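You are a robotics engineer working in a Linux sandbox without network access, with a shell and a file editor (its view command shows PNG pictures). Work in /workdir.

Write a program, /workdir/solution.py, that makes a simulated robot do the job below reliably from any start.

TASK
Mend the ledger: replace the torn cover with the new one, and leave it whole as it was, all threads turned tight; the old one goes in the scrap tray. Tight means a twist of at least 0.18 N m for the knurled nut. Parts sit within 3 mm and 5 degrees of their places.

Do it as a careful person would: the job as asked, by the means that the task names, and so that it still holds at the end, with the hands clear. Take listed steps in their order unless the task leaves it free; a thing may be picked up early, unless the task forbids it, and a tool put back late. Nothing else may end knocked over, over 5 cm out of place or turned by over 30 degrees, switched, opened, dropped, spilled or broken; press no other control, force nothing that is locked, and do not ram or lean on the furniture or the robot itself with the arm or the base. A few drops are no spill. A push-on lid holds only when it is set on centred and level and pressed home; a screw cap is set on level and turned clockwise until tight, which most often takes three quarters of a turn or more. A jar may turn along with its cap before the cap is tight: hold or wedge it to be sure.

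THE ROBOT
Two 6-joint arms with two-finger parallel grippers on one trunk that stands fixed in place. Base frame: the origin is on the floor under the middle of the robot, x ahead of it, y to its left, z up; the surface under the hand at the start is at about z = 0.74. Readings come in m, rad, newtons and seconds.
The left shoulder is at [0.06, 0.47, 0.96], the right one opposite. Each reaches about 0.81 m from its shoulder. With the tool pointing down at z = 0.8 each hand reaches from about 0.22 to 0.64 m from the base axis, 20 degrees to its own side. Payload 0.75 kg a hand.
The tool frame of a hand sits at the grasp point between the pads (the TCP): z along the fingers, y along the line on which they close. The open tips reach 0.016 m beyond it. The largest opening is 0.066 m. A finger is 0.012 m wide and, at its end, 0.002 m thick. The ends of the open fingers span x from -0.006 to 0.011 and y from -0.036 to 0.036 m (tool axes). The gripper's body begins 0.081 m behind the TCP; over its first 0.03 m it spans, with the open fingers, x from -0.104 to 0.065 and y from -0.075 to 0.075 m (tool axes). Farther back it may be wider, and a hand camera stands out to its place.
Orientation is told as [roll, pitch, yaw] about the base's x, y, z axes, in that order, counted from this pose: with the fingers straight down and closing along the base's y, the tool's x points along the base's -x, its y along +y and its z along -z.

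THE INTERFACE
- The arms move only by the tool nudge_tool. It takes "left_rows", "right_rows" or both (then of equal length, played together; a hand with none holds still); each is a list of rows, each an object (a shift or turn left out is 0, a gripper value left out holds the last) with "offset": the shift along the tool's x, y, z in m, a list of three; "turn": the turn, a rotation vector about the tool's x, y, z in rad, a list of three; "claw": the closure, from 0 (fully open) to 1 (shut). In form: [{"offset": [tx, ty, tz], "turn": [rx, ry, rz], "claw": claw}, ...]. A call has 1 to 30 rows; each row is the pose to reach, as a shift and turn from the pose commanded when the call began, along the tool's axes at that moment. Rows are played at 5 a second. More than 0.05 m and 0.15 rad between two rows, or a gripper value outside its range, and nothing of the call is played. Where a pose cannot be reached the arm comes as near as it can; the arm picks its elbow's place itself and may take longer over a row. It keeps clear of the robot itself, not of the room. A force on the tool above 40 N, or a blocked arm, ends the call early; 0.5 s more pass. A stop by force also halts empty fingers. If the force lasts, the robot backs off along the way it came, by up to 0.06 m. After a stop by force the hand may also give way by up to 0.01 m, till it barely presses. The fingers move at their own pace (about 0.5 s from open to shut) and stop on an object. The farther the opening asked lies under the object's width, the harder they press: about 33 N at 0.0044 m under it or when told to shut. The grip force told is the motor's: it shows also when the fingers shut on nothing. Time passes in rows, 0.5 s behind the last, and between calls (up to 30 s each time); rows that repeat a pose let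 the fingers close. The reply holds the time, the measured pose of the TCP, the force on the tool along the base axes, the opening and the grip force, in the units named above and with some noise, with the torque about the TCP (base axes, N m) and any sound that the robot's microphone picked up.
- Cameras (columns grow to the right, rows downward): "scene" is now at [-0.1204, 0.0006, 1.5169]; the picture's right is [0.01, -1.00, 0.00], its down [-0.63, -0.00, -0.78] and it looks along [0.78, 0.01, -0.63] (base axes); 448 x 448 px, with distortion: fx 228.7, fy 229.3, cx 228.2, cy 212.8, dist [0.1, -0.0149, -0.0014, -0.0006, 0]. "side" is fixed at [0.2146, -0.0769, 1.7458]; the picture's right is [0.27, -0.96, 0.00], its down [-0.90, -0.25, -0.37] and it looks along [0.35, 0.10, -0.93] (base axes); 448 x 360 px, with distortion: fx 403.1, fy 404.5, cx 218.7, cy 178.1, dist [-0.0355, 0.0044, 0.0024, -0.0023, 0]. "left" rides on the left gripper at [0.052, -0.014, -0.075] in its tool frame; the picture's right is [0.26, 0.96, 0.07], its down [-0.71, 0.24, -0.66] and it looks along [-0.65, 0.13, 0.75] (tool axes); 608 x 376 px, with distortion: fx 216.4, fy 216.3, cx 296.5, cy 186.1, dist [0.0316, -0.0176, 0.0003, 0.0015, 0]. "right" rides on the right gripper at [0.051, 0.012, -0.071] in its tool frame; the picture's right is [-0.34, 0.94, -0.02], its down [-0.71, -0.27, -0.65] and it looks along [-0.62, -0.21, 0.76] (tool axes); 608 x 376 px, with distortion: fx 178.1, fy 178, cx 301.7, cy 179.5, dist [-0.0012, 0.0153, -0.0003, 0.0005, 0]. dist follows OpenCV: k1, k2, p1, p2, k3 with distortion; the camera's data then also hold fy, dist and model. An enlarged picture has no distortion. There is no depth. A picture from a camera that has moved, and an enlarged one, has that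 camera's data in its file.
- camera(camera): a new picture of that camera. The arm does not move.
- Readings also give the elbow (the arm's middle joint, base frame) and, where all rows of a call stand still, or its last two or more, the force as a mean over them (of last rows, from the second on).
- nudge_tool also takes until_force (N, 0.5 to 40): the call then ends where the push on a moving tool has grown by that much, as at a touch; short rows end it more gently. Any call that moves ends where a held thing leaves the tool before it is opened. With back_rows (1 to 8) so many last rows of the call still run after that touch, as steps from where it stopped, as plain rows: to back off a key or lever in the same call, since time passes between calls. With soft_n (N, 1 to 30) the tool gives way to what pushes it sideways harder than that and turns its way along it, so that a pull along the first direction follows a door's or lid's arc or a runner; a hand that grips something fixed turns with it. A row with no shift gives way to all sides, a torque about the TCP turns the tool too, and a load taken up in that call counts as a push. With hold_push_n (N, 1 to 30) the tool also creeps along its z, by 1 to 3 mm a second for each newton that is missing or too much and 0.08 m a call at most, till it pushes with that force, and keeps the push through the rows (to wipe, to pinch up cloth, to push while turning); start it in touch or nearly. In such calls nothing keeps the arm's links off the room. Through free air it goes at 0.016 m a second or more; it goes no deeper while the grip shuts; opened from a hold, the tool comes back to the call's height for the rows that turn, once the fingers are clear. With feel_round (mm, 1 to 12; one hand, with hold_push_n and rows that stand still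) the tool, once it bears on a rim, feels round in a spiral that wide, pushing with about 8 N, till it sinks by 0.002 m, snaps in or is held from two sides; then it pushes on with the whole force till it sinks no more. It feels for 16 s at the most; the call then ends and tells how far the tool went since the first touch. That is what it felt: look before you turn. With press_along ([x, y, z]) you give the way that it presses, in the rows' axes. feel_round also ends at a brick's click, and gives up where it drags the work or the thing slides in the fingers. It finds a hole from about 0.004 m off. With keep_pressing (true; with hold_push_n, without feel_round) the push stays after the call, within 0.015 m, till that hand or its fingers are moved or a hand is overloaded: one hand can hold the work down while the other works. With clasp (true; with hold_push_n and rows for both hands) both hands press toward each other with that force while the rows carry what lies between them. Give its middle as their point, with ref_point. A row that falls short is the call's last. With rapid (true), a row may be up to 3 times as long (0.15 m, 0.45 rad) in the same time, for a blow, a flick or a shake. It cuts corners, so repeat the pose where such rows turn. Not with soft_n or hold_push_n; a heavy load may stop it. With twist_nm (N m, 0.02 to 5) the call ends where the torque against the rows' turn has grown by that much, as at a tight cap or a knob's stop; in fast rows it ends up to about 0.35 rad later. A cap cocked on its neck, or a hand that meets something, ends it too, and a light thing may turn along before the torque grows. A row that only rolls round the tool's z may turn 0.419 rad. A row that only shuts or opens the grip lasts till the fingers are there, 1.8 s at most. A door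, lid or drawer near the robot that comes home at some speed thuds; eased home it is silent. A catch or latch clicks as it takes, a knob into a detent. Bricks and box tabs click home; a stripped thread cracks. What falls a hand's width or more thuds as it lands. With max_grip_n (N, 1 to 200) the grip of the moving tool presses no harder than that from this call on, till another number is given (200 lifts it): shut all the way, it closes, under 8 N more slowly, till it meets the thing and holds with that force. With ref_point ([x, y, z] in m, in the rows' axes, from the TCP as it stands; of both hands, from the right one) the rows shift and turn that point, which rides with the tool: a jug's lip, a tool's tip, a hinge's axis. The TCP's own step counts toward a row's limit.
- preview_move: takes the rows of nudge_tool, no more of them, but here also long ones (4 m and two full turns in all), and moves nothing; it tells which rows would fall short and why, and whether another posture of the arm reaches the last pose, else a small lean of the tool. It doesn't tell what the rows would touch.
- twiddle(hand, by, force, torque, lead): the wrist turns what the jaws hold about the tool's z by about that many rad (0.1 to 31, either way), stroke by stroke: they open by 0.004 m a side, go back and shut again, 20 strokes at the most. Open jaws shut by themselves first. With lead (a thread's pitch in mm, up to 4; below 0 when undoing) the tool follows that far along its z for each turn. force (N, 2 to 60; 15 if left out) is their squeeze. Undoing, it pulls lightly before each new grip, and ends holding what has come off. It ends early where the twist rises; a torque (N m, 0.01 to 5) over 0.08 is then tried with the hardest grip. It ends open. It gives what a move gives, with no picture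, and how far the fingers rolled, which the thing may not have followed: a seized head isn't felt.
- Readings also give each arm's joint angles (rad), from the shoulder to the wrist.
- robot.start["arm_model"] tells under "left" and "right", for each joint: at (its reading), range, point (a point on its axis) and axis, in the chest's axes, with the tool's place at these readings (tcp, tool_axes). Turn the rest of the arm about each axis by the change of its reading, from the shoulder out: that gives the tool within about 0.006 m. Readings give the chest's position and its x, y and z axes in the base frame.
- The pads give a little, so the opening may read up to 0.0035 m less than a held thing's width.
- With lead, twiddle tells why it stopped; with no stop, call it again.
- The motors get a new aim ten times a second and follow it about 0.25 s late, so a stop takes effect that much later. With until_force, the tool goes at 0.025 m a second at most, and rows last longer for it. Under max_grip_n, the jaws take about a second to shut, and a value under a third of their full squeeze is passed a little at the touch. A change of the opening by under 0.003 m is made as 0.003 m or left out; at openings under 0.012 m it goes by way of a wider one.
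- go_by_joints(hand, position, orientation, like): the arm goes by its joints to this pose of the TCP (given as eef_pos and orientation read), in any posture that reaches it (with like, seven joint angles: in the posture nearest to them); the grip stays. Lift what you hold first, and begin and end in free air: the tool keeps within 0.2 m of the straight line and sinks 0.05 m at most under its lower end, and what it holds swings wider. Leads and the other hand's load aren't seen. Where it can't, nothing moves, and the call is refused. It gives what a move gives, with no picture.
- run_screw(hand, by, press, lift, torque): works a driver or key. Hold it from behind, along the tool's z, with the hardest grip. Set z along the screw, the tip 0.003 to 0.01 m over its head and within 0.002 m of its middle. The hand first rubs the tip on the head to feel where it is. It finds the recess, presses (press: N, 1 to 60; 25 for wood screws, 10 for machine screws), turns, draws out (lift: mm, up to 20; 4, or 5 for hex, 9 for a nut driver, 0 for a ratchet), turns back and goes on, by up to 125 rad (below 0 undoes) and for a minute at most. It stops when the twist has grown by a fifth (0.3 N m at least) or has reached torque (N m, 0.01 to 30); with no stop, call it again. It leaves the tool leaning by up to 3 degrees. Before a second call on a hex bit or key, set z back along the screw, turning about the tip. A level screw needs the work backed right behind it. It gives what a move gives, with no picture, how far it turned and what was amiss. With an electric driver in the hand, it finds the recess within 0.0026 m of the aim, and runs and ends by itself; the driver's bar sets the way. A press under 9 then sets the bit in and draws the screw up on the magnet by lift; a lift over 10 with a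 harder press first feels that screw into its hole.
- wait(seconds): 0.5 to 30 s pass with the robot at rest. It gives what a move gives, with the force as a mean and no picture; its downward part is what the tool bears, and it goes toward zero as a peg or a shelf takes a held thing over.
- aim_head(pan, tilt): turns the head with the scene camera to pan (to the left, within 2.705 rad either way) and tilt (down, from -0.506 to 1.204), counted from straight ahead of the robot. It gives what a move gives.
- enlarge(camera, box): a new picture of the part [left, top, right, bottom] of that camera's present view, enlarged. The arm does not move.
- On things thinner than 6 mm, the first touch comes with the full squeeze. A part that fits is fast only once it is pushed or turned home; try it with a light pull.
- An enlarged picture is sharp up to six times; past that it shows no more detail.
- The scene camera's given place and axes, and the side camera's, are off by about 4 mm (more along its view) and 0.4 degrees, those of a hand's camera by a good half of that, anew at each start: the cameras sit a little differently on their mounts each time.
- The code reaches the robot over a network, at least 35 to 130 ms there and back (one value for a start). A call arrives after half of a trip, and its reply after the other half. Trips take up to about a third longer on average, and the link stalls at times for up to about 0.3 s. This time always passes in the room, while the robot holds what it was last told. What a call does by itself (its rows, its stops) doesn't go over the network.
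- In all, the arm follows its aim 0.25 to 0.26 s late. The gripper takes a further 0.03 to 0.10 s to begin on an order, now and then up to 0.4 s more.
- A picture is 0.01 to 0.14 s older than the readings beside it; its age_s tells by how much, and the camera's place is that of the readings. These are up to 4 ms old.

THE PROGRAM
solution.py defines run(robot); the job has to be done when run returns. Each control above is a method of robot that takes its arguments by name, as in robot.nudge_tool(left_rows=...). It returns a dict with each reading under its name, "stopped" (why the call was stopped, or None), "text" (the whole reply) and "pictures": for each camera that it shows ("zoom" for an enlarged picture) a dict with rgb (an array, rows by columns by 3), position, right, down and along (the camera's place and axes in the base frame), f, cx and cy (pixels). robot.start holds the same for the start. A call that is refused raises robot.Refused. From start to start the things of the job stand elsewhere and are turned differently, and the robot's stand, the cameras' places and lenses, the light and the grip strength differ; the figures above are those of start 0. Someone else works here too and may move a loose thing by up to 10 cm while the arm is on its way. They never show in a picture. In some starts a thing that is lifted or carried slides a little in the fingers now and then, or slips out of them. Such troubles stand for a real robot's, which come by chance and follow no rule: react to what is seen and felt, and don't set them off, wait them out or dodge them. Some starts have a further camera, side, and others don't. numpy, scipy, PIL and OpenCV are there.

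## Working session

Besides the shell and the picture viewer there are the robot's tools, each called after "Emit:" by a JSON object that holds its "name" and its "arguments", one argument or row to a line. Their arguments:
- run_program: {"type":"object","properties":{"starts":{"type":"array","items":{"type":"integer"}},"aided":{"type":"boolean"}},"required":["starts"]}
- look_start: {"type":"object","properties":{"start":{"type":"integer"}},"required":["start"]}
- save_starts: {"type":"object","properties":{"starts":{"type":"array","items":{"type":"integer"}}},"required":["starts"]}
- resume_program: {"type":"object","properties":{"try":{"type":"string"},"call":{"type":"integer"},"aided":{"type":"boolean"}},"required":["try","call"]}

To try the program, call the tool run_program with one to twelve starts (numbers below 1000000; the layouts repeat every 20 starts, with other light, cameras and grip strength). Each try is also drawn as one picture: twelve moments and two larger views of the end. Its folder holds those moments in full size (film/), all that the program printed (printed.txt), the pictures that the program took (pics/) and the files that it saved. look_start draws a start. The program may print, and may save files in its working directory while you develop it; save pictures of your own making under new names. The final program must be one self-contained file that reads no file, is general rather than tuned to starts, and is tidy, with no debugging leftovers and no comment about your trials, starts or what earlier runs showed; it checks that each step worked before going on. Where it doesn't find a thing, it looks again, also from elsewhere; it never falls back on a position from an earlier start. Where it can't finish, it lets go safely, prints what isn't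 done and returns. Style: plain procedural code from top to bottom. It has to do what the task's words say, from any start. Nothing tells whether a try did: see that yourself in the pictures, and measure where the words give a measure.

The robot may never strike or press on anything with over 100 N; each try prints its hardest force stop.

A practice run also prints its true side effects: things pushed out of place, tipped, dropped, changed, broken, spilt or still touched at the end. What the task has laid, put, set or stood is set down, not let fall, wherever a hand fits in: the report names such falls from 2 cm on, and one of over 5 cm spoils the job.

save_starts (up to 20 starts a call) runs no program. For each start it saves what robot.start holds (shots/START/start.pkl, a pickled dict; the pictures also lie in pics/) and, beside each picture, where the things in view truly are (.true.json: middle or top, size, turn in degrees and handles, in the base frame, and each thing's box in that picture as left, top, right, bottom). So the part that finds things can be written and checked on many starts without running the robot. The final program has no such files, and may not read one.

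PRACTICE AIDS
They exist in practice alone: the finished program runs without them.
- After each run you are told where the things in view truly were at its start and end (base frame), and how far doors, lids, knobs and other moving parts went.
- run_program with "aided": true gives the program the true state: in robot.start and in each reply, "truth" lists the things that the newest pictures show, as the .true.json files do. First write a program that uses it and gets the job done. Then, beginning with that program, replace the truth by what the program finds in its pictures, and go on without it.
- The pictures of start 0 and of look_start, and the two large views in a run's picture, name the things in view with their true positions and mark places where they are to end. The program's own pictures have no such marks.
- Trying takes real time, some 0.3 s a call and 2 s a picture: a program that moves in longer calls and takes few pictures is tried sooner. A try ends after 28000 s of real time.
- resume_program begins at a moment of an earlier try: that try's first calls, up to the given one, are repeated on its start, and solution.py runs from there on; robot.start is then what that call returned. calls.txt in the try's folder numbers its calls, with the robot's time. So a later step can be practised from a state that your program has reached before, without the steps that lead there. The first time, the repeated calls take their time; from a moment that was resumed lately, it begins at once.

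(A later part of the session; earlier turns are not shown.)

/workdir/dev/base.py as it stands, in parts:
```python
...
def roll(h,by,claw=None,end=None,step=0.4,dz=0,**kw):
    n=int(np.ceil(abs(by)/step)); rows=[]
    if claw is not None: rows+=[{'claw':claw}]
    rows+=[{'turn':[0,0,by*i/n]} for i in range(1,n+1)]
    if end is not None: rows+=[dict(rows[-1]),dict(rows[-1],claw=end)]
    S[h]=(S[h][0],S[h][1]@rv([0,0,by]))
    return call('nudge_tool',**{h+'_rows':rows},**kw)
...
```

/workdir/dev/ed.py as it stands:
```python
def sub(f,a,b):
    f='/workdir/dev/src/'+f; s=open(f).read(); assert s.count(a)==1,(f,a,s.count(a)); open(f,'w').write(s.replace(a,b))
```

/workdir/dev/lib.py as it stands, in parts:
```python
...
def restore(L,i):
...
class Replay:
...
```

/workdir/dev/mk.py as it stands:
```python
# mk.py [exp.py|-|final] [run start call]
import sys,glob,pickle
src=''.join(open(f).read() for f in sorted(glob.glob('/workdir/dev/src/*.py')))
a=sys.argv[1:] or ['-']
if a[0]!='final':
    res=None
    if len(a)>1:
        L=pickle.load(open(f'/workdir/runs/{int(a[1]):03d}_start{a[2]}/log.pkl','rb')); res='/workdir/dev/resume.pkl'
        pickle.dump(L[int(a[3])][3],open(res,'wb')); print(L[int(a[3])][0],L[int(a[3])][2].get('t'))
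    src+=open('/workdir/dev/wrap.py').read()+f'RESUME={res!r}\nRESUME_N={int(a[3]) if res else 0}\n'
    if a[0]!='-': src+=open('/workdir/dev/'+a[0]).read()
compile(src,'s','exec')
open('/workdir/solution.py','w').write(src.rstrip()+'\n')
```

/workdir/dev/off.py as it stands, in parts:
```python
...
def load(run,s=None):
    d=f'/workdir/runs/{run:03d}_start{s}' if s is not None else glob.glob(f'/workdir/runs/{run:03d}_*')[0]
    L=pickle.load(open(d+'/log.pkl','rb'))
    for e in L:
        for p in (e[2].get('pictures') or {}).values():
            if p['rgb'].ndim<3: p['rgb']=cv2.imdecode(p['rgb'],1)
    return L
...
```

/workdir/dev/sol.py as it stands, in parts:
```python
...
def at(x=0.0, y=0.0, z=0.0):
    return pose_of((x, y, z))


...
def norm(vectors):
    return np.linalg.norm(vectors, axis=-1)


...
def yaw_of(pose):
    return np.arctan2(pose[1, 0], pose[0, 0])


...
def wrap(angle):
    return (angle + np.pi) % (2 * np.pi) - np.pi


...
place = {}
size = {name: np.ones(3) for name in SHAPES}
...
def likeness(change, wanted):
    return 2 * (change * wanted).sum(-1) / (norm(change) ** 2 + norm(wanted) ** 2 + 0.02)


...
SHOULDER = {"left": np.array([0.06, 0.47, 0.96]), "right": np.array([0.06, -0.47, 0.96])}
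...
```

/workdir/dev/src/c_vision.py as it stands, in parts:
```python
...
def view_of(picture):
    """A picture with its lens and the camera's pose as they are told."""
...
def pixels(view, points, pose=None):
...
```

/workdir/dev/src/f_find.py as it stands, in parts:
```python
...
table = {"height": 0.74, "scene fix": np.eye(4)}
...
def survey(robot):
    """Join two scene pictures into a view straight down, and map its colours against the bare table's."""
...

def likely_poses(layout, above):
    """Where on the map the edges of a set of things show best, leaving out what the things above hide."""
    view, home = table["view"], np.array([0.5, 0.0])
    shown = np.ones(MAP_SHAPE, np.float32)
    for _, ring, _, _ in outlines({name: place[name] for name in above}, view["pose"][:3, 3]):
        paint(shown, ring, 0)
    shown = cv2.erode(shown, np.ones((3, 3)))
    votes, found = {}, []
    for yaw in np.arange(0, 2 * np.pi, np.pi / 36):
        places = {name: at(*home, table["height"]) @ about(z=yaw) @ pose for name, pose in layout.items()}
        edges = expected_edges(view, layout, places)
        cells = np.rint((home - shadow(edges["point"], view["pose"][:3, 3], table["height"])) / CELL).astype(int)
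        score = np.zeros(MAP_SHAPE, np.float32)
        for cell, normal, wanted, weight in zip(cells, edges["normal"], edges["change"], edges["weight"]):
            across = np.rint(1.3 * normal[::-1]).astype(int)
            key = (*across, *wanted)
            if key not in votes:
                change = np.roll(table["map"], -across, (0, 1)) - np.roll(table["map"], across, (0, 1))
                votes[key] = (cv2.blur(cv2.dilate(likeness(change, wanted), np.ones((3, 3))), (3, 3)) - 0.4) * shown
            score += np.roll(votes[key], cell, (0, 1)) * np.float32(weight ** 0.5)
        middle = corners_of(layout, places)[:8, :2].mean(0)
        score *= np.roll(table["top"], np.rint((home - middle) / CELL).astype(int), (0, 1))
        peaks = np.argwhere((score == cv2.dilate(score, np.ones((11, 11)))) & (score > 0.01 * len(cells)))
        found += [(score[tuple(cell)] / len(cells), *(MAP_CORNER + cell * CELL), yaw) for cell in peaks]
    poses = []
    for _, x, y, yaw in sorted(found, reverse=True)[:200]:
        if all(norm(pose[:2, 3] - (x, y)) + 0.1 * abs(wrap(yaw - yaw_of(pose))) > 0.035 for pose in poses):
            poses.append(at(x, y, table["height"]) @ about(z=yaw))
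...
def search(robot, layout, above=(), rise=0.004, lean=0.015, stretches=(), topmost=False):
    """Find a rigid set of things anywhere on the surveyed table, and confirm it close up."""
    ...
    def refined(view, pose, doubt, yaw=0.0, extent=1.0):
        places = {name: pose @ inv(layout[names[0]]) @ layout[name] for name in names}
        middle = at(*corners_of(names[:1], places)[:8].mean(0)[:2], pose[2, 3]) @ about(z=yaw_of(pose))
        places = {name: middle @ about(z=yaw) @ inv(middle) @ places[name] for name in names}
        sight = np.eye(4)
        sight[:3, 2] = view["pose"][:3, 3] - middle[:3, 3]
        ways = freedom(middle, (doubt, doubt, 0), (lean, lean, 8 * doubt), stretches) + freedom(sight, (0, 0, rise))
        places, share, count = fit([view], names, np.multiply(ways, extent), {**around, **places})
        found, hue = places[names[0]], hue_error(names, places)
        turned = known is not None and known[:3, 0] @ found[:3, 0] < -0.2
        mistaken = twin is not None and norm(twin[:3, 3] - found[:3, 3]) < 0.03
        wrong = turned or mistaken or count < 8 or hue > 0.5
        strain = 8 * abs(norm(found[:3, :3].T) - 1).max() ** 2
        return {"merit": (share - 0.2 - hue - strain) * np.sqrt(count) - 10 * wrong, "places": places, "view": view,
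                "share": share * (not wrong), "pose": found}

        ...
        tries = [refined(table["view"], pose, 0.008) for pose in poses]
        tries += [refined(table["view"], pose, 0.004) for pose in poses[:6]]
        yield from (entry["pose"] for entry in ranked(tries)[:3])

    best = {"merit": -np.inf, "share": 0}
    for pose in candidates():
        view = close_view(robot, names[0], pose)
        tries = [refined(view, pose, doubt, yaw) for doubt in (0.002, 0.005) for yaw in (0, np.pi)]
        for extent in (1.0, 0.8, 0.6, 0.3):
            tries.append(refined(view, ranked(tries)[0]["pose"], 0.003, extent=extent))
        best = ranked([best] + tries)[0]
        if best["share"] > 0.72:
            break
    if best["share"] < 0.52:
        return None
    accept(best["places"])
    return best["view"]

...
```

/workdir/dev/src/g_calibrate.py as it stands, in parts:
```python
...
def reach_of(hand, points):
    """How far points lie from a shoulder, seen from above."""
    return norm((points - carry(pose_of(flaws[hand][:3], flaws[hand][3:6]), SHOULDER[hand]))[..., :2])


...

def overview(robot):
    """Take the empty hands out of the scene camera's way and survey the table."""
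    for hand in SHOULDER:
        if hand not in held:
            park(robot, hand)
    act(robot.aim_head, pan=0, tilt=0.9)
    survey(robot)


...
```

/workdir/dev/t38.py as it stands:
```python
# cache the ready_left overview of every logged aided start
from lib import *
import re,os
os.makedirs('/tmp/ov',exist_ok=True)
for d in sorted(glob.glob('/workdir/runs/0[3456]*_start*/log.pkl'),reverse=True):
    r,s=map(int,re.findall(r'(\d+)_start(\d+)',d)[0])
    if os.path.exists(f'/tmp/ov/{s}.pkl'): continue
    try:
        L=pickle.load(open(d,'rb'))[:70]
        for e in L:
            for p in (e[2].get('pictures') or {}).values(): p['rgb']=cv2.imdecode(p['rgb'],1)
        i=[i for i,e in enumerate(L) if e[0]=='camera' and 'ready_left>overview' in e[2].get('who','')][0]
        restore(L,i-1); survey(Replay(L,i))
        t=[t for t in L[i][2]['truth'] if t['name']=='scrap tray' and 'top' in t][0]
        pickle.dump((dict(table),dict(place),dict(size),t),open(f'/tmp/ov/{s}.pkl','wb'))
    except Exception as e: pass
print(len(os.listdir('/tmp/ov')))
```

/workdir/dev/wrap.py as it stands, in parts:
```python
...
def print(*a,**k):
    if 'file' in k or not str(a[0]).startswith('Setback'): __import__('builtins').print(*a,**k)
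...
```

View /workdir/pics/a.png

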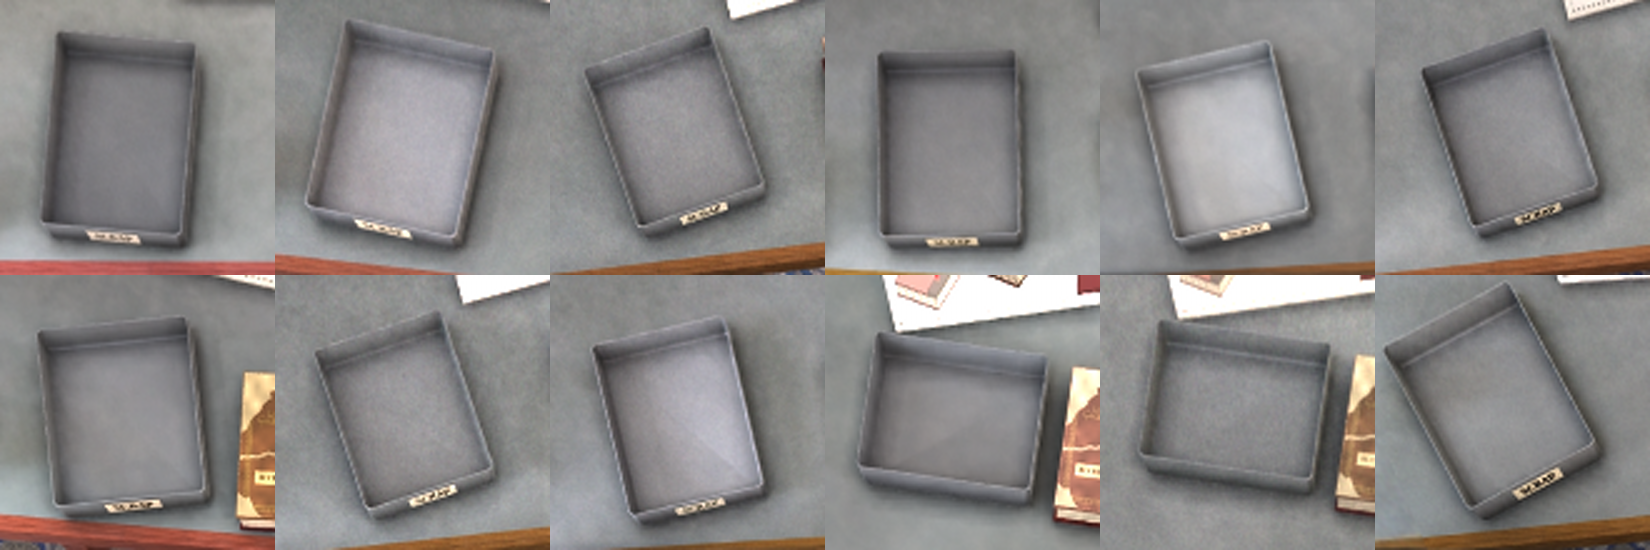

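```bash
cd /workdir/dev; python - <<'E'
from ed import sub
sub('f_find.py','''def likely_poses(layout, above):
''','''def edge_votes(across, wanted):
    """How well each spot on the map shows a change of colour across it."""
    change = np.roll(table["map"], -across, (0, 1)) - np.roll(table["map"], across, (0, 1))
    return likeness(change, wanted)


def wall_votes():
    """How well each spot on the map shows the top of a dark grey band, which is all that sets the tray off."""
    soft = cv2.blur(table["map"], (3, 3))
    light = soft.mean(-1)
    grey = (norm(soft - light[..., None]) < 0.25) & (table["top"] > 0)
    depth = cv2.morphologyEx(np.minimum(light, 0.08) * grey, cv2.MORPH_BLACKHAT, np.ones((15, 15)))
    return np.roll(np.tanh(depth / 0.15), 3, 0)


def likely_poses(layout, above):
''')
sub('f_find.py','''                change = np.roll(table["map"], -across, (0, 1)) - np.roll(table["map"], across, (0, 1))
                votes[key] = (cv2.blur(cv2.dilate(likeness(change, wanted), np.ones((3, 3))), (3, 3)) - 0.4) * shown
''','''                vote = wall_votes() if "tray" in layout else edge_votes(across, wanted)
                votes[key] = (cv2.blur(cv2.dilate(vote, np.ones((3, 3))), (3, 3)) - 0.4) * shown
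''')
sub('f_find.py','''        wrong = turned or mistaken or count < 8 or hue > 0.5
''','''        remote = min(reach_of(hand, found[:3, 3]) for hand in SHOULDER) > 0.76
        wrong = turned or mistaken or remote or count < 8 or hue > 0.5
''')
sub('g_calibrate.py','''    overview(robot)
    stretches = [(0.04, 0, 0), (0, 0.04, 0)]
''','''    place.pop("tray", None)
    size["tray"] = np.ones(3)
    overview(robot)
    stretches = [(0.04, 0, 0), (0, 0.04, 0)]
''')
E
cat > t41.py <<'E'
# whole search offline; the close view is stood in for by the map's own view
from lib import *
import os
out=[]
fs=sorted(os.listdir('/tmp/ov'),key=lambda f:int(f[:-4]))[int(sys.argv[1])::2]
for f in fs:
    T,P,S,t=pickle.load(open('/tmp/ov/'+f,'rb')); table.update(T); place.clear(); place.update(P); size.update(S)
    err=lambda p:(norm(p[:2,3]-t['top'][:2]),abs(wrap(2*(yaw_of(p)-np.radians(t['yaw']+90))))/2)
    poses=likely_poses({'tray':at()},book+['new']); e0=err(poses[0]) if poses else (9,9)
    C=[]; sol.close_view=lambda r,n,p:(C.append(p),table['view'])[1]
    v=search(None,{'tray':at()},book+['new'],rise=0,lean=0,stretches=[(0.04,0,0),(0,0.04,0)])
    e=err(place['tray']) if v else (9,9); ds=size['tray'][:2]*(.274,.218)-t['size'][1::-1]
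    out.append((int(f[:-4]),*e0,len(poses),err(C[0])[0],*e,*ds,len(C)))
A=np.array(out); print('max',abs(A).max(0)); print('med',np.median(abs(A),0))
for a in A:
    if a[1]>.025 or a[2]>.13 or a[5]>.018 or abs(a[7:9]).max()>.012: print(a)
E
(python t41.py 0 > /tmp/o0 2>&1 & python t41.py 1 > /tmp/o1 2>&1; wait); cat /tmp/o0 /tmp/o1
```

```text
max [324.       0.0357   0.1745  20.       0.0292   0.0293   0.0186   0.0324   0.0085   1.    ]
med [60.      0.0145  0.0349 20.      0.0097  0.0097  0.0076  0.0013  0.0013  1.    ]
[ 0.      0.0244  0.     20.      0.0292  0.0293  0.0016 -0.0324  0.0009  1.    ]
[30.      0.027   0.0524 20.      0.0144  0.0138  0.0024 -0.0001 -0.0013  1.    ]
[45.      0.0197  0.1396 20.      0.0103  0.0101  0.0047 -0.0004  0.0007  1.    ]
[65.      0.0216  0.1396 20.      0.0105  0.0105  0.008   0.0003  0.0007  1.    ]
[67.      0.0208  0.0175 20.      0.02    0.0199  0.0103 -0.0045 -0.0008  1.    ]
[83.      0.0262  0.1571 20.      0.0102  0.0101  0.0091 -0.0025 -0.0022  1.    ]
[85.      0.0128  0.1396 20.      0.0051  0.0051  0.0065  0.0009  0.0006  1.    ]
[89.      0.019   0.1745 20.      0.0125  0.0123  0.0024 -0.0018 -0.0024  1.    ]
[210.       0.0357   0.0524  20.       0.019    0.0191   0.0027  -0.0106  -0.0033   1.    ]
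max [219.       0.0301   0.1745  20.       0.0238   0.0239   0.0219   0.0329   0.0235   1.    ]
med [60.      0.0117  0.0349 20.      0.0084  0.0085  0.006   0.0013  0.0018  1.    ]
[ 3.      0.0201  0.1571 20.      0.0061  0.0063  0.0052 -0.0012 -0.0019  1.    ]
[ 7.      0.0262  0.0175 20.      0.0238  0.0239  0.0038 -0.0045 -0.0015  1.    ]
[ 9.      0.0081  0.     20.      0.0126  0.0126  0.006   0.0165 -0.0027  1.    ]
[48.      0.0301  0.0524 20.      0.0152  0.0148  0.0055 -0.0038  0.01    1.    ]
[58.      0.0177  0.0175 20.      0.0174  0.0174  0.0112 -0.0026 -0.0235  1.    ]
[60.      0.002   0.     20.      0.0104  0.0105  0.0112 -0.0329 -0.0015  1.    ]
[68.      0.0253  0.0524 20.      0.0128  0.0127  0.0004 -0.0023  0.0077  1.    ]
[88.      0.029   0.0524 20.      0.0154  0.0154  0.0001 -0.0026  0.008   1.    ]
[200.       0.0189   0.      20.       0.0201   0.02     0.0099  -0.032    0.0078   1.    ]
[209.       0.0117   0.1745  20.       0.0017   0.0017   0.0083   0.0002  -0.0019   1.    ]
```

```bash
cd /workdir/dev; python - <<'E'
s=open('t38.py').read()
s=s.replace("[:70]","[:140]").replace("    if os.path.exists(f'/tmp/ov/{s}.pkl'): continue\n","    if s in got: continue\n").replace("os.makedirs","got=set();os.makedirs")
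s=s.replace("        pickle.dump((dict(table),","""        V=[view_of(e[2]['pictures']['zoom']) for e in L[i:] if e[0]=='enlarge' and 'close_view' in e[2]['who']]
        for v in V: v['pose']=table['scene fix']@v['pose']
        table['close']=min(V,key=lambda v:norm(pixels(v,np.array(t['top']))-224))
        j=[k for k,e in enumerate(L) if 'make_room' in e[2].get('who','')]
        t['old']=L[j[0]][3]['size']['tray'][:2]*(.274,.218)-t['size'][1::-1] if j else None
        if not j or abs(t['old']).max()>.008: print(r,s,t['old'])
        got.add(s)
        pickle.dump((dict(table),""")
open('t38.py','w').write(s)
s=open('t41.py').read().replace("table['view'])[1]","table['close'])[1]").replace("a[1]>.025 or a[2]>.13 or a[5]>.018 or abs(a[7:9]).max()>.012","a[5]>.025 or abs(a[7:9]).max()>.008")
open('t41.py','w').write(s)
E
python t38.py; (python t41.py 0 > /tmp/o0 2>&1 & python t41.py 1 > /tmp/o1 2>&1; wait); cat /tmp/o0 /tmp/o1; sed -n '/^def freedom/,/^def likeness/p;/^def fit(/,$p' src/c_vision.py
```

```text
62 6 [-0.0232  0.0002]
62 3 None
55 200 [-0.0268 -0.0015]
52 84 [-0.0342 -0.001 ]
44 57 [-0.0292 -0.0022]
87
max [324.       0.0357   0.1745  20.       0.0292   0.0194   0.0194   0.0051   0.0066   1.    ]
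med [60.      0.0145  0.0349 20.      0.0097  0.0097  0.0075  0.0013  0.0012  1.    ]
max [219.       0.0301   0.1745  20.       0.0238   0.0243   0.0207   0.032    0.0061   1.    ]
med [60.      0.0117  0.0349 20.      0.0084  0.008   0.0063  0.0009  0.001   1.    ]
[200.       0.0189   0.      20.       0.0201   0.0213   0.0087  -0.032    0.0005   1.    ]
def freedom(pose, shifts=(0, 0, 0), turns=(0, 0, 0), stretches=()):
    """The ways in which a thing may be off, along the axes of the pose, each at its likely extent."""
    ways = [np.diag([*stretch, 0.0]) for stretch in stretches]
    for axis, shift, turn in zip(np.eye(3), shifts, turns):
        sliding, turning = np.zeros((2, 4, 4))
        sliding[:3, 3] = shift * axis
        turning[:3, :3] = turn * np.cross(np.eye(3), axis)
        ways += [way for way in (sliding, turning) if way.any()]
    return [pose @ way @ inv(pose) for way in ways]


def moved(places, names, ways, amounts):
    motion = expm(np.tensordot(amounts, ways, 1))
    return {name: motion @ pose if name in names else pose for name, pose in places.items()}


def narrow_down(score, sway, spread):
    """Search by ever tighter random trials; score is told how many pixels the trials still scatter."""
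    chance = np.random.default_rng(0)
    best = np.zeros(len(spread))
    for count in (1500, 800, 600, 400, 400, 300, 300, 300, 300, 300):
        scatter = np.sqrt((sway @ spread * sway).sum(1).mean())
        if scatter < 0.8:
            break
        trials = chance.multivariate_normal(best, spread, count)
        elite = trials[np.argsort(-score(trials, scatter))[:25]]
        best, spread = elite[:6].mean(0), np.cov(elite.T) + 0.12 * spread
    return best


def sway_of(view, edges, ways):
    """How many pixels each way moves each edge point across its edge."""
    points = edges["point"]
    return np.transpose([((pixels(view, points + 0.01 * carry(way, points)) - pixels(view, points))
                          * edges["normal"]).sum(1) / 0.01 for way in ways])


def likeness(change, wanted):
def fit(views, names, ways, places, start=0.0):
    """Move the named things together till their outlines lie on those in the pictures.

    Returns the new places, the share of the expected edge points that were found, and their number.
    Half of the share goes by the direction in which the edges match worst.
    """
    amounts = np.zeros(len(ways)) + start
    for stage in (fit_colours, fit_lines):
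        edges = expected_edges(views[0], names, moved(places, names, ways, amounts))
        if len(edges["point"]) < 6:
            return places, 0.0, 0
        amounts += stage(views[0], edges, ways)
    for span in (4, 3, 3):
        rows = []
        for view in views:
            edges = expected_edges(view, names, moved(places, names, ways, amounts))
            if len(edges["point"]):
                gaps, found = match_edges(view, edges, span)
                rows.append(np.c_[np.c_[sway_of(view, edges, ways), gaps] / edge_noise(edges)[:, None],
                                  found, edges["weight"], edges["along"][:, :2]])
        if not rows:
            return places, 0.0, 0
        rows = np.vstack(rows)
        sway, (gaps, found, weights), along = rows[:, :-5], rows[:, -5:-2].T, rows[:, -2:]
        step = np.zeros(len(ways))
        for width in (span, 0.7 * span, 2, 2):
            trust = sway.T * 0.3 * found * weights / (1 + ((gaps - sway @ step) / width) ** 2) ** 2
            step = np.linalg.solve(trust @ sway + np.eye(len(ways)), trust @ gaps - amounts)
        amounts += step
    matched = found * np.clip(1.5 - abs(gaps - sway @ step) / 3, 0, 1)
    share = np.average(matched, weights=weights)
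    extent = np.eye(2) + along.T * weights @ along
    weakest = np.linalg.eigvals(inv(extent) @ (share * np.eye(2) + along.T * weights * matched @ along)).real.min()
    return moved(places, names, ways, amounts), (share + weakest) / 2, weights.sum()


def best_fit(view, names, ways, widest=1):
    """The best of several fits from different beginnings, and its share; the less it moves, the more it counts."""
    chance = np.random.default_rng(0)
    best = (place, 0.0)
    for wider, scatter in [(1, 0)] + [(1, 1)] * 7 + [(widest, 0.3)] + [(widest, 0.6)] * 5:
        if best[1] < 0.8:
            start = chance.normal(0, scatter, len(ways))
            places, share, count = fit([view], names, np.multiply(ways, wider), place, start)
            shift = np.median(norm(corners_of(names, places) - corners_of(names)))
            share += 0.13 - 10 * shift / widest
            best = max(best, (places, share * (count > 15)), key=lambda entry: entry[1])
    return best


def accept(places):
    """Take over fitted places; a stretch in them goes into the thing's size."""
    for name, pose in places.items():
        stretch = norm(pose[:3, :3].T)
        size[name] = size[name] * stretch
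        place[name] = pose_of(pose[:3, 3], turn_of(pose[:3, :3] / stretch))
```

```bash
cd /workdir/dev; python - <<'E'
from ed import sub
sub('f_find.py','''        for extent in (1.0, 0.8, 0.6, 0.3):
''','''        tries += [refined(view, pose @ np.diag(1 + 2.5 * np.r_[stretch, 0]), 0.008) for stretch in stretches]
        for extent in (1.0, 0.8, 0.6, 0.3):
''')
E
(python t41.py 0 > /tmp/o0 2>&1 & python t41.py 1 > /tmp/o1 2>&1; wait); cat /tmp/o0 /tmp/o1
cat > t42.py <<'E'
# the tray, with the torn cover in it, searched for with a stale place 9 cm off
from lib import *
import re
for d in (sorted(glob.glob('/workdir/runs/056_*/log.pkl'))+sorted(glob.glob('/workdir/runs/052_*/log.pkl')))[int(sys.argv[1])::2]:
    r,s=map(int,re.findall(r'(\d+)_start(\d+)',d)[0]); L=load(r,s)
    I=[i for i,e in enumerate(L) if e[0]=='camera' and 'put_nut_on>take_stock' in e[2].get('who','')]
    if not I: continue
    i=I[0]; restore(L,i-1); survey(Replay(L,i))
    v=[view_of(e[2]['pictures']['zoom']) for e in L[i:i+12] if 'find_tray' in e[2]['who'] and e[0]=='enlarge'][0]; v['pose']=table['scene fix']@v['pose']
    true=place['tray']; place['tray']=at(.09*np.cos(s),.09*np.sin(s))@true; n=[]
    sol.close_view=lambda r,nm,p:(n.append(1),v)[1]
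    ok=search(None,{'tray':at()},book,rise=0,lean=0,stretches=[(0.01,0,0),(0,0.01,0)])
    print(s,bool(ok),len(n),round(1e3*norm((place['tray']-true)[:2,3])),end=' | ')
E
(python t42.py 0 > /tmp/o0 2>&1 & python t42.py 1 > /tmp/o1 2>&1; wait); cat /tmp/o0 /tmp/o1
```

```text
max [324.       0.0357   0.1745  20.       0.0292   0.0194   0.0194   0.0051   0.0066   1.    ]
med [60.      0.0145  0.0349 20.      0.0097  0.0097  0.0074  0.0013  0.0012  1.    ]
max [219.       0.0301   0.1745  20.       0.0238   0.0243   0.0206   0.0054   0.014    1.    ]
med [60.      0.0117  0.0349 20.      0.0084  0.0081  0.0062  0.0009  0.0011  1.    ]
[ 3.      0.0201  0.1571 20.      0.0061  0.0127  0.0069 -0.0009  0.014   1.    ]
212 True 2 2 | 214 True 2 3 | 216 True 2 2 | 218 True 2 2 | 80 True 2 3 | 82 True 2 1 | 84 True 2 0 | 86 True 2 3 | 88 True 2 2 | 211 True 2 2 | 213 True 2 4 | 215 True 2 2 | 217 True 2 2 | 219 True 2 4 | 81 True 2 2 | 83 True 2 3 | 85 True 2 0 | 87 True 2 4 | 89 True 2 3 | 
```

```bash
cd /workdir/dev; wc -l src/*.py; grep -n "stretch" src/*.py; cat t41.py
```

```text
   75 src/a_geometry.py
   73 src/b_shapes.py
  256 src/c_vision.py
  130 src/d_arm.py
  159 src/e_motion.py
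  202 src/f_find.py
  153 src/g_calibrate.py
  143 src/h_handling.py
  103 src/i_room.py
  193 src/j_nuts.py
  156 src/jj_fallen.py
  264 src/k_covers.py
   90 src/l_job.py
 1997 total
src/c_vision.py:91:def freedom(pose, shifts=(0, 0, 0), turns=(0, 0, 0), stretches=()):
src/c_vision.py:93:    ways = [np.diag([*stretch, 0.0]) for stretch in stretches]
src/c_vision.py:252:    """Take over fitted places; a stretch in them goes into the thing's size."""
src/c_vision.py:254:        stretch = norm(pose[:3, :3].T)
src/c_vision.py:255:        size[name] = size[name] * stretch
src/c_vision.py:256:        place[name] = pose_of(pose[:3, 3], turn_of(pose[:3, :3] / stretch))
src/f_find.py:145:def search(robot, layout, above=(), rise=0.004, lean=0.015, stretches=(), topmost=False):
src/f_find.py:157:        ways = freedom(middle, (doubt, doubt, 0), (lean, lean, 8 * doubt), stretches) + freedom(sight, (0, 0, rise))
src/f_find.py:183:        tries += [refined(view, pose @ np.diag(1 + 2.5 * np.r_[stretch, 0]), 0.008) for stretch in stretches]
src/g_calibrate.py:78:    view = find(robot, {name: on_ledger(name) for name in book}, rise=0, stretches=[(0.04, 0.04, 0.04)])
src/g_calibrate.py:84:              (both, freedom(place["ledger"], stretches=[(0.012, 0.012, 0.012)]))]
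src/g_calibrate.py:100:    stretches = [(0.04, 0, 0), (0, 0.04, 0)]
src/g_calibrate.py:101:    find(robot, {"tray": at()}, book + ["new"], rise=0, lean=0, stretches=stretches)
src/g_calibrate.py:102:    groups = [(["tray"], freedom(place["tray"], (0.003, 0.003, 0.001), (0, 0, 0.01), np.divide(stretches, 4))),
src/g_calibrate.py:116:    find(robot, {"tray": at()}, book, rise=0, lean=0, stretches=[(0.01, 0, 0), (0, 0.01, 0)])
# whole search offline; the close view is stood in for by the map's own view
from lib import *
import os
out=[]
fs=sorted(os.listdir('/tmp/ov'),key=lambda f:int(f[:-4]))[int(sys.argv[1])::2]
for f in fs:
    T,P,S,t=pickle.load(open('/tmp/ov/'+f,'rb')); table.update(T); place.clear(); place.update(P); size.update(S)
    err=lambda p:(norm(p[:2,3]-t['top'][:2]),abs(wrap(2*(yaw_of(p)-np.radians(t['yaw']+90))))/2)
    poses=likely_poses({'tray':at()},book+['new']); e0=err(poses[0]) if poses else (9,9)
    C=[]; sol.close_view=lambda r,n,p:(C.append(p),table['close'])[1]
    v=search(None,{'tray':at()},book+['new'],rise=0,lean=0,stretches=[(0.04,0,0),(0,0.04,0)])
    e=err(place['tray']) if v else (9,9); ds=size['tray'][:2]*(.274,.218)-t['size'][1::-1]
    out.append((int(f[:-4]),*e0,len(poses),err(C[0])[0],*e,*ds,len(C)))
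A=np.array(out); print('max',abs(A).max(0)); print('med',np.median(abs(A),0))
for a in A:
    if a[5]>.025 or abs(a[7:9]).max()>.008: print(a)
```

```bash
cd /workdir/dev; cat src/f_find.py
```

```text
# ---------------------------------------------------------------- finding things

CELL = 0.004
MAP_CORNER = np.array([0.16, -0.72])
MAP_SHAPE = (180, 360)
table = {"height": 0.74, "scene fix": np.eye(4)}
whole_views = {}


def snap(robot, camera, points=None):
    """A new view from a camera; given some points, enlarged around those."""
    if points is None:
        picture = robot.camera(camera=camera)["pictures"][camera]
    else:
        whole = whole_views[camera]
        pose = None if camera == "scene" else camera_pose(camera, {**whole, "read": read_pose(camera)}, flaws[camera])
        spots, frame = pixels(whole, points, pose), np.array(whole["clear"].shape[::-1])
        half = frame * np.clip((0.58 * np.ptp(spots, axis=0) / frame).max() + 0.01, 1 / 12, 1 / 2)
        middle = np.clip((spots.min(0) + spots.max(0)) / 2, half, frame - half)
        box = [int(edge) for edge in np.r_[middle - half, middle + half]]
        picture = robot.enlarge(camera=camera, box=box)["pictures"]["zoom"]
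    if camera == "scene":
        view = view_of(picture)
        view["pose"] = table["scene fix"] @ view["pose"]
    else:
        view = hand_view(camera, picture)
    if points is None:
        whole_views[camera] = view
    return view


def paint(image, ring, value):
    cells = (shadow(ring, table["view"]["pose"][:3, 3], table["height"]) - MAP_CORNER) / CELL
    cv2.fillConvexPoly(image, np.rint(cells[:, ::-1]).astype(np.int32), value)


def survey(robot):
    """Join two scene pictures into a view straight down, and map its colours against the bare table's."""
    whole = snap(robot, "scene")
    eye = whole["pose"][:3, 3]
    cells = (np.stack(np.indices(np.multiply(MAP_SHAPE, 2)), -1) - 0.5) * CELL / 2 + MAP_CORNER
    points = np.dstack([cells, np.full(cells.shape[:2], table["height"])])
    colours = sample(whole["tone"], pixels(whole, points))
    x, y = cells[..., 0] - 0.5, cells[..., 1]
    middle = (abs(x) < 0.14) & (abs(y) < 0.55)
    for side in (y < 0, y >= 0):
        view = snap(robot, "scene", points[middle & side])
        spots = pixels(view, points)
        sharp, inside = sample(view["tone"], spots), side & (sample(view["clear"], spots) > 0.99)
        colours[inside] = sharp[inside] + np.median((colours - sharp)[inside & middle], 0)
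    focal = 2 * (eye[2] - table["height"]) / CELL
    cy, cx = 2 * (eye[:2] - MAP_CORNER) / CELL + 0.5
    view = view_of({"rgb": np.exp(colours) - 15, "position": eye, "right": (0, 1, 0), "down": (1, 0, 0),
                    "along": -UP, "f": focal, "cx": cx, "cy": cy})
    terms = np.dstack([x ** 0, x, y, x * y, y * y])
    shade = np.median(colours[middle], 0)
    for limit in (0.3, 0.2, 0.12):
        bare = middle & (norm(colours - shade) < limit)
        shade = terms @ np.linalg.lstsq(terms[bare], colours[bare], rcond=None)[0]
    colours = cv2.resize(np.float32(colours - shade), MAP_SHAPE[::-1])
    bare = bare_table(colours, middle[::2, ::2])
    top = cv2.fillConvexPoly(np.zeros_like(bare), cv2.convexHull(cv2.findNonZero(bare)), 1)
    table.update(view=view, map=colours, bare=bare, top=cv2.dilate(top, np.ones((3, 3))))


def bare_table(colours, middle):
    """The wide, smooth patches of the table's own colour."""
    soft = cv2.blur(colours, (3, 3))
    light = soft.mean(-1)
    smooth = norm(cv2.morphologyEx(soft, cv2.MORPH_GRADIENT, np.ones((3, 3)))) < 0.2
    plain = np.uint8(smooth & (norm(soft - light[..., None]) < 0.18) & (abs(light + 0.08) < 0.3))
    _, patches, stats, _ = cv2.connectedComponentsWithStats(cv2.erode(plain, np.ones((3, 3))))
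    wide = [k for k in np.unique(patches[middle]) if k and stats[k, cv2.CC_STAT_AREA] > 150
            and norm(np.median(soft[patches == k], 0)) < 0.25]
    return cv2.dilate(np.uint8(np.isin(patches, wide)), np.ones((5, 5)))


def edge_votes(across, wanted):
    """How well each spot on the map shows a change of colour across it."""
    change = np.roll(table["map"], -across, (0, 1)) - np.roll(table["map"], across, (0, 1))
    return likeness(change, wanted)


def wall_votes():
    """How well each spot on the map shows the top of a dark grey band, which is all that sets the tray off."""
    soft = cv2.blur(table["map"], (3, 3))
    light = soft.mean(-1)
    grey = (norm(soft - light[..., None]) < 0.25) & (table["top"] > 0)
    depth = cv2.morphologyEx(np.minimum(light, 0.08) * grey, cv2.MORPH_BLACKHAT, np.ones((15, 15)))
    return np.roll(np.tanh(depth / 0.15), 3, 0)


def likely_poses(layout, above):
    """Where on the map the edges of a set of things show best, leaving out what the things above hide."""
    view, home = table["view"], np.array([0.5, 0.0])
    shown = np.ones(MAP_SHAPE, np.float32)
    for _, ring, _, _ in outlines({name: place[name] for name in above}, view["pose"][:3, 3]):
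        paint(shown, ring, 0)
    shown = cv2.erode(shown, np.ones((3, 3)))
    votes, found = {}, []
    for yaw in np.arange(0, 2 * np.pi, np.pi / 36):
        places = {name: at(*home, table["height"]) @ about(z=yaw) @ pose for name, pose in layout.items()}
        edges = expected_edges(view, layout, places)
        cells = np.rint((home - shadow(edges["point"], view["pose"][:3, 3], table["height"])) / CELL).astype(int)
        score = np.zeros(MAP_SHAPE, np.float32)
        for cell, normal, wanted, weight in zip(cells, edges["normal"], edges["change"], edges["weight"]):
            across = np.rint(1.3 * normal[::-1]).astype(int)
            key = (*across, *wanted)
            if key not in votes:
                vote = wall_votes() if "tray" in layout else edge_votes(across, wanted)
                votes[key] = (cv2.blur(cv2.dilate(vote, np.ones((3, 3))), (3, 3)) - 0.4) * shown
            score += np.roll(votes[key], cell, (0, 1)) * np.float32(weight ** 0.5)
        middle = corners_of(layout, places)[:8, :2].mean(0)
        score *= np.roll(table["top"], np.rint((home - middle) / CELL).astype(int), (0, 1))
        peaks = np.argwhere((score == cv2.dilate(score, np.ones((11, 11)))) & (score > 0.01 * len(cells)))
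        found += [(score[tuple(cell)] / len(cells), *(MAP_CORNER + cell * CELL), yaw) for cell in peaks]
    poses = []
    for _, x, y, yaw in sorted(found, reverse=True)[:200]:
        if all(norm(pose[:2, 3] - (x, y)) + 0.1 * abs(wrap(yaw - yaw_of(pose))) > 0.035 for pose in poses):
            poses.append(at(x, y, table["height"]) @ about(z=yaw))
    return poses[:20]


def hue_error(names, places):
    """How far the map's hues are from those that these things would show."""
    model = np.zeros(MAP_SHAPE + (4,), np.float32)
    for name, ring, colour, _ in outlines(places, table["view"]["pose"][:3, 3]):
        paint(model, ring, [*(colour - tone(GREY)).tolist(), float(name in names)])
    error = (model[..., :3] - table["map"])[model[..., 3] > 0]
    return norm(error - error.mean(1, keepdims=True)).mean() if len(error) else 1.0


def close_view(robot, name, pose):
    """An enlarged scene picture of a thing, without what the tray's walls hide of it."""
    view = snap(robot, "scene", carry(pose, block(-0.135, 0.135, -0.11, 0.11, 0, 0.05) + SHAPES[name][0][0].mean(0)))
    if name == "torn" and "tray" in place:
        spots = pixels(view, corners_of(["tray"])).astype(np.int32)
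        for wall in ([0, 1, 3, 2], [4, 5, 7, 6], [0, 1, 5, 4], [2, 3, 7, 6]):
            cv2.fillConvexPoly(view["clear"], spots[wall], 0)
        view["clear"] = cv2.erode(view["clear"], np.ones((9, 9)))
    return view


def search(robot, layout, above=(), rise=0.004, lean=0.015, stretches=(), topmost=False):
    """Find a rigid set of things anywhere on the surveyed table, and confirm it close up."""
    names, known = list(layout), place.get(next(iter(layout)))
    twin = place.get({"torn": "new", "new": "torn"}.get(names[0]))
    around = {"tray": place["tray"]} if topmost else place

    def refined(view, pose, doubt, yaw=0.0, extent=1.0):
        places = {name: pose @ inv(layout[names[0]]) @ layout[name] for name in names}
        middle = at(*corners_of(names[:1], places)[:8].mean(0)[:2], pose[2, 3]) @ about(z=yaw_of(pose))
        places = {name: middle @ about(z=yaw) @ inv(middle) @ places[name] for name in names}
        sight = np.eye(4)
        sight[:3, 2] = view["pose"][:3, 3] - middle[:3, 3]
        ways = freedom(middle, (doubt, doubt, 0), (lean, lean, 8 * doubt), stretches) + freedom(sight, (0, 0, rise))
        places, share, count = fit([view], names, np.multiply(ways, extent), {**around, **places})
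        found, hue = places[names[0]], hue_error(names, places)
        turned = known is not None and known[:3, 0] @ found[:3, 0] < -0.2
        mistaken = twin is not None and norm(twin[:3, 3] - found[:3, 3]) < 0.03
        remote = min(reach_of(hand, found[:3, 3]) for hand in SHOULDER) > 0.76
        wrong = turned or mistaken or remote or count < 8 or hue > 0.5
        strain = 8 * abs(norm(found[:3, :3].T) - 1).max() ** 2
        return {"merit": (share - 0.2 - hue - strain) * np.sqrt(count) - 10 * wrong, "places": places, "view": view,
                "share": share * (not wrong), "pose": found}

    def ranked(tries):
        return sorted(tries, key=lambda entry: -entry["merit"])

    def candidates():
        if known is not None:
            yield at(*known[:2, 3], min(known[2, 3], table["height"] + rise)) @ about(z=yaw_of(known))
        poses = likely_poses(layout, above)
        tries = [refined(table["view"], pose, 0.008) for pose in poses]
        tries += [refined(table["view"], pose, 0.004) for pose in poses[:6]]
        yield from (entry["pose"] for entry in ranked(tries)[:3])

    best = {"merit": -np.inf, "share": 0}
    for pose in candidates():
        view = close_view(robot, names[0], pose)
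        tries = [refined(view, pose, doubt, yaw) for doubt in (0.002, 0.005) for yaw in (0, np.pi)]
        tries += [refined(view, pose @ np.diag(1 + 2.5 * np.r_[stretch, 0]), 0.008) for stretch in stretches]
        for extent in (1.0, 0.8, 0.6, 0.3):
            tries.append(refined(view, ranked(tries)[0]["pose"], 0.003, extent=extent))
        best = ranked([best] + tries)[0]
        if best["share"] > 0.72:
            break
    if best["share"] < 0.52:
        return None
    accept(best["places"])
    return best["view"]


def on_ledger(name):
    """The pose of a part of the whole ledger in the ledger's frame."""
    scale = size["ledger"][0]
    if name in ("torn", "new"):
        return at(z=scale * BLOCK_TOP)
    if name == "ledger":
        return at()
    return at(scale * POST_X[int(name[-1])], 0, scale * (BLOCK_TOP + SPINE_TOP))
```

```bash
cd /workdir/dev; python - <<'E'
from ed import sub
sub('f_find.py',"0.008) for stretch in stretches]","0.008) for stretch in stretches[:1]]")
E
python mk.py - ; (timeout 560 python t41.py 0 > /tmp/t41_0.txt 2>&1 &) ; timeout 560 python t41.py 1 > /tmp/t41_1.txt 2>&1; sleep 10; cat /tmp/t41_0.txt /tmp/t41_1.txt
```

```text
max [324.       0.0357   0.1745  20.       0.0292   0.0194   0.0194   0.0051   0.0066   1.    ]
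med [60.      0.0145  0.0349 20.      0.0097  0.0097  0.0074  0.0013  0.0012  1.    ]
max [219.       0.0301   0.1745  20.       0.0238   0.0243   0.0206   0.0054   0.0061   1.    ]
med [60.      0.0117  0.0349 20.      0.0084  0.008   0.0062  0.0009  0.001   1.    ]
```

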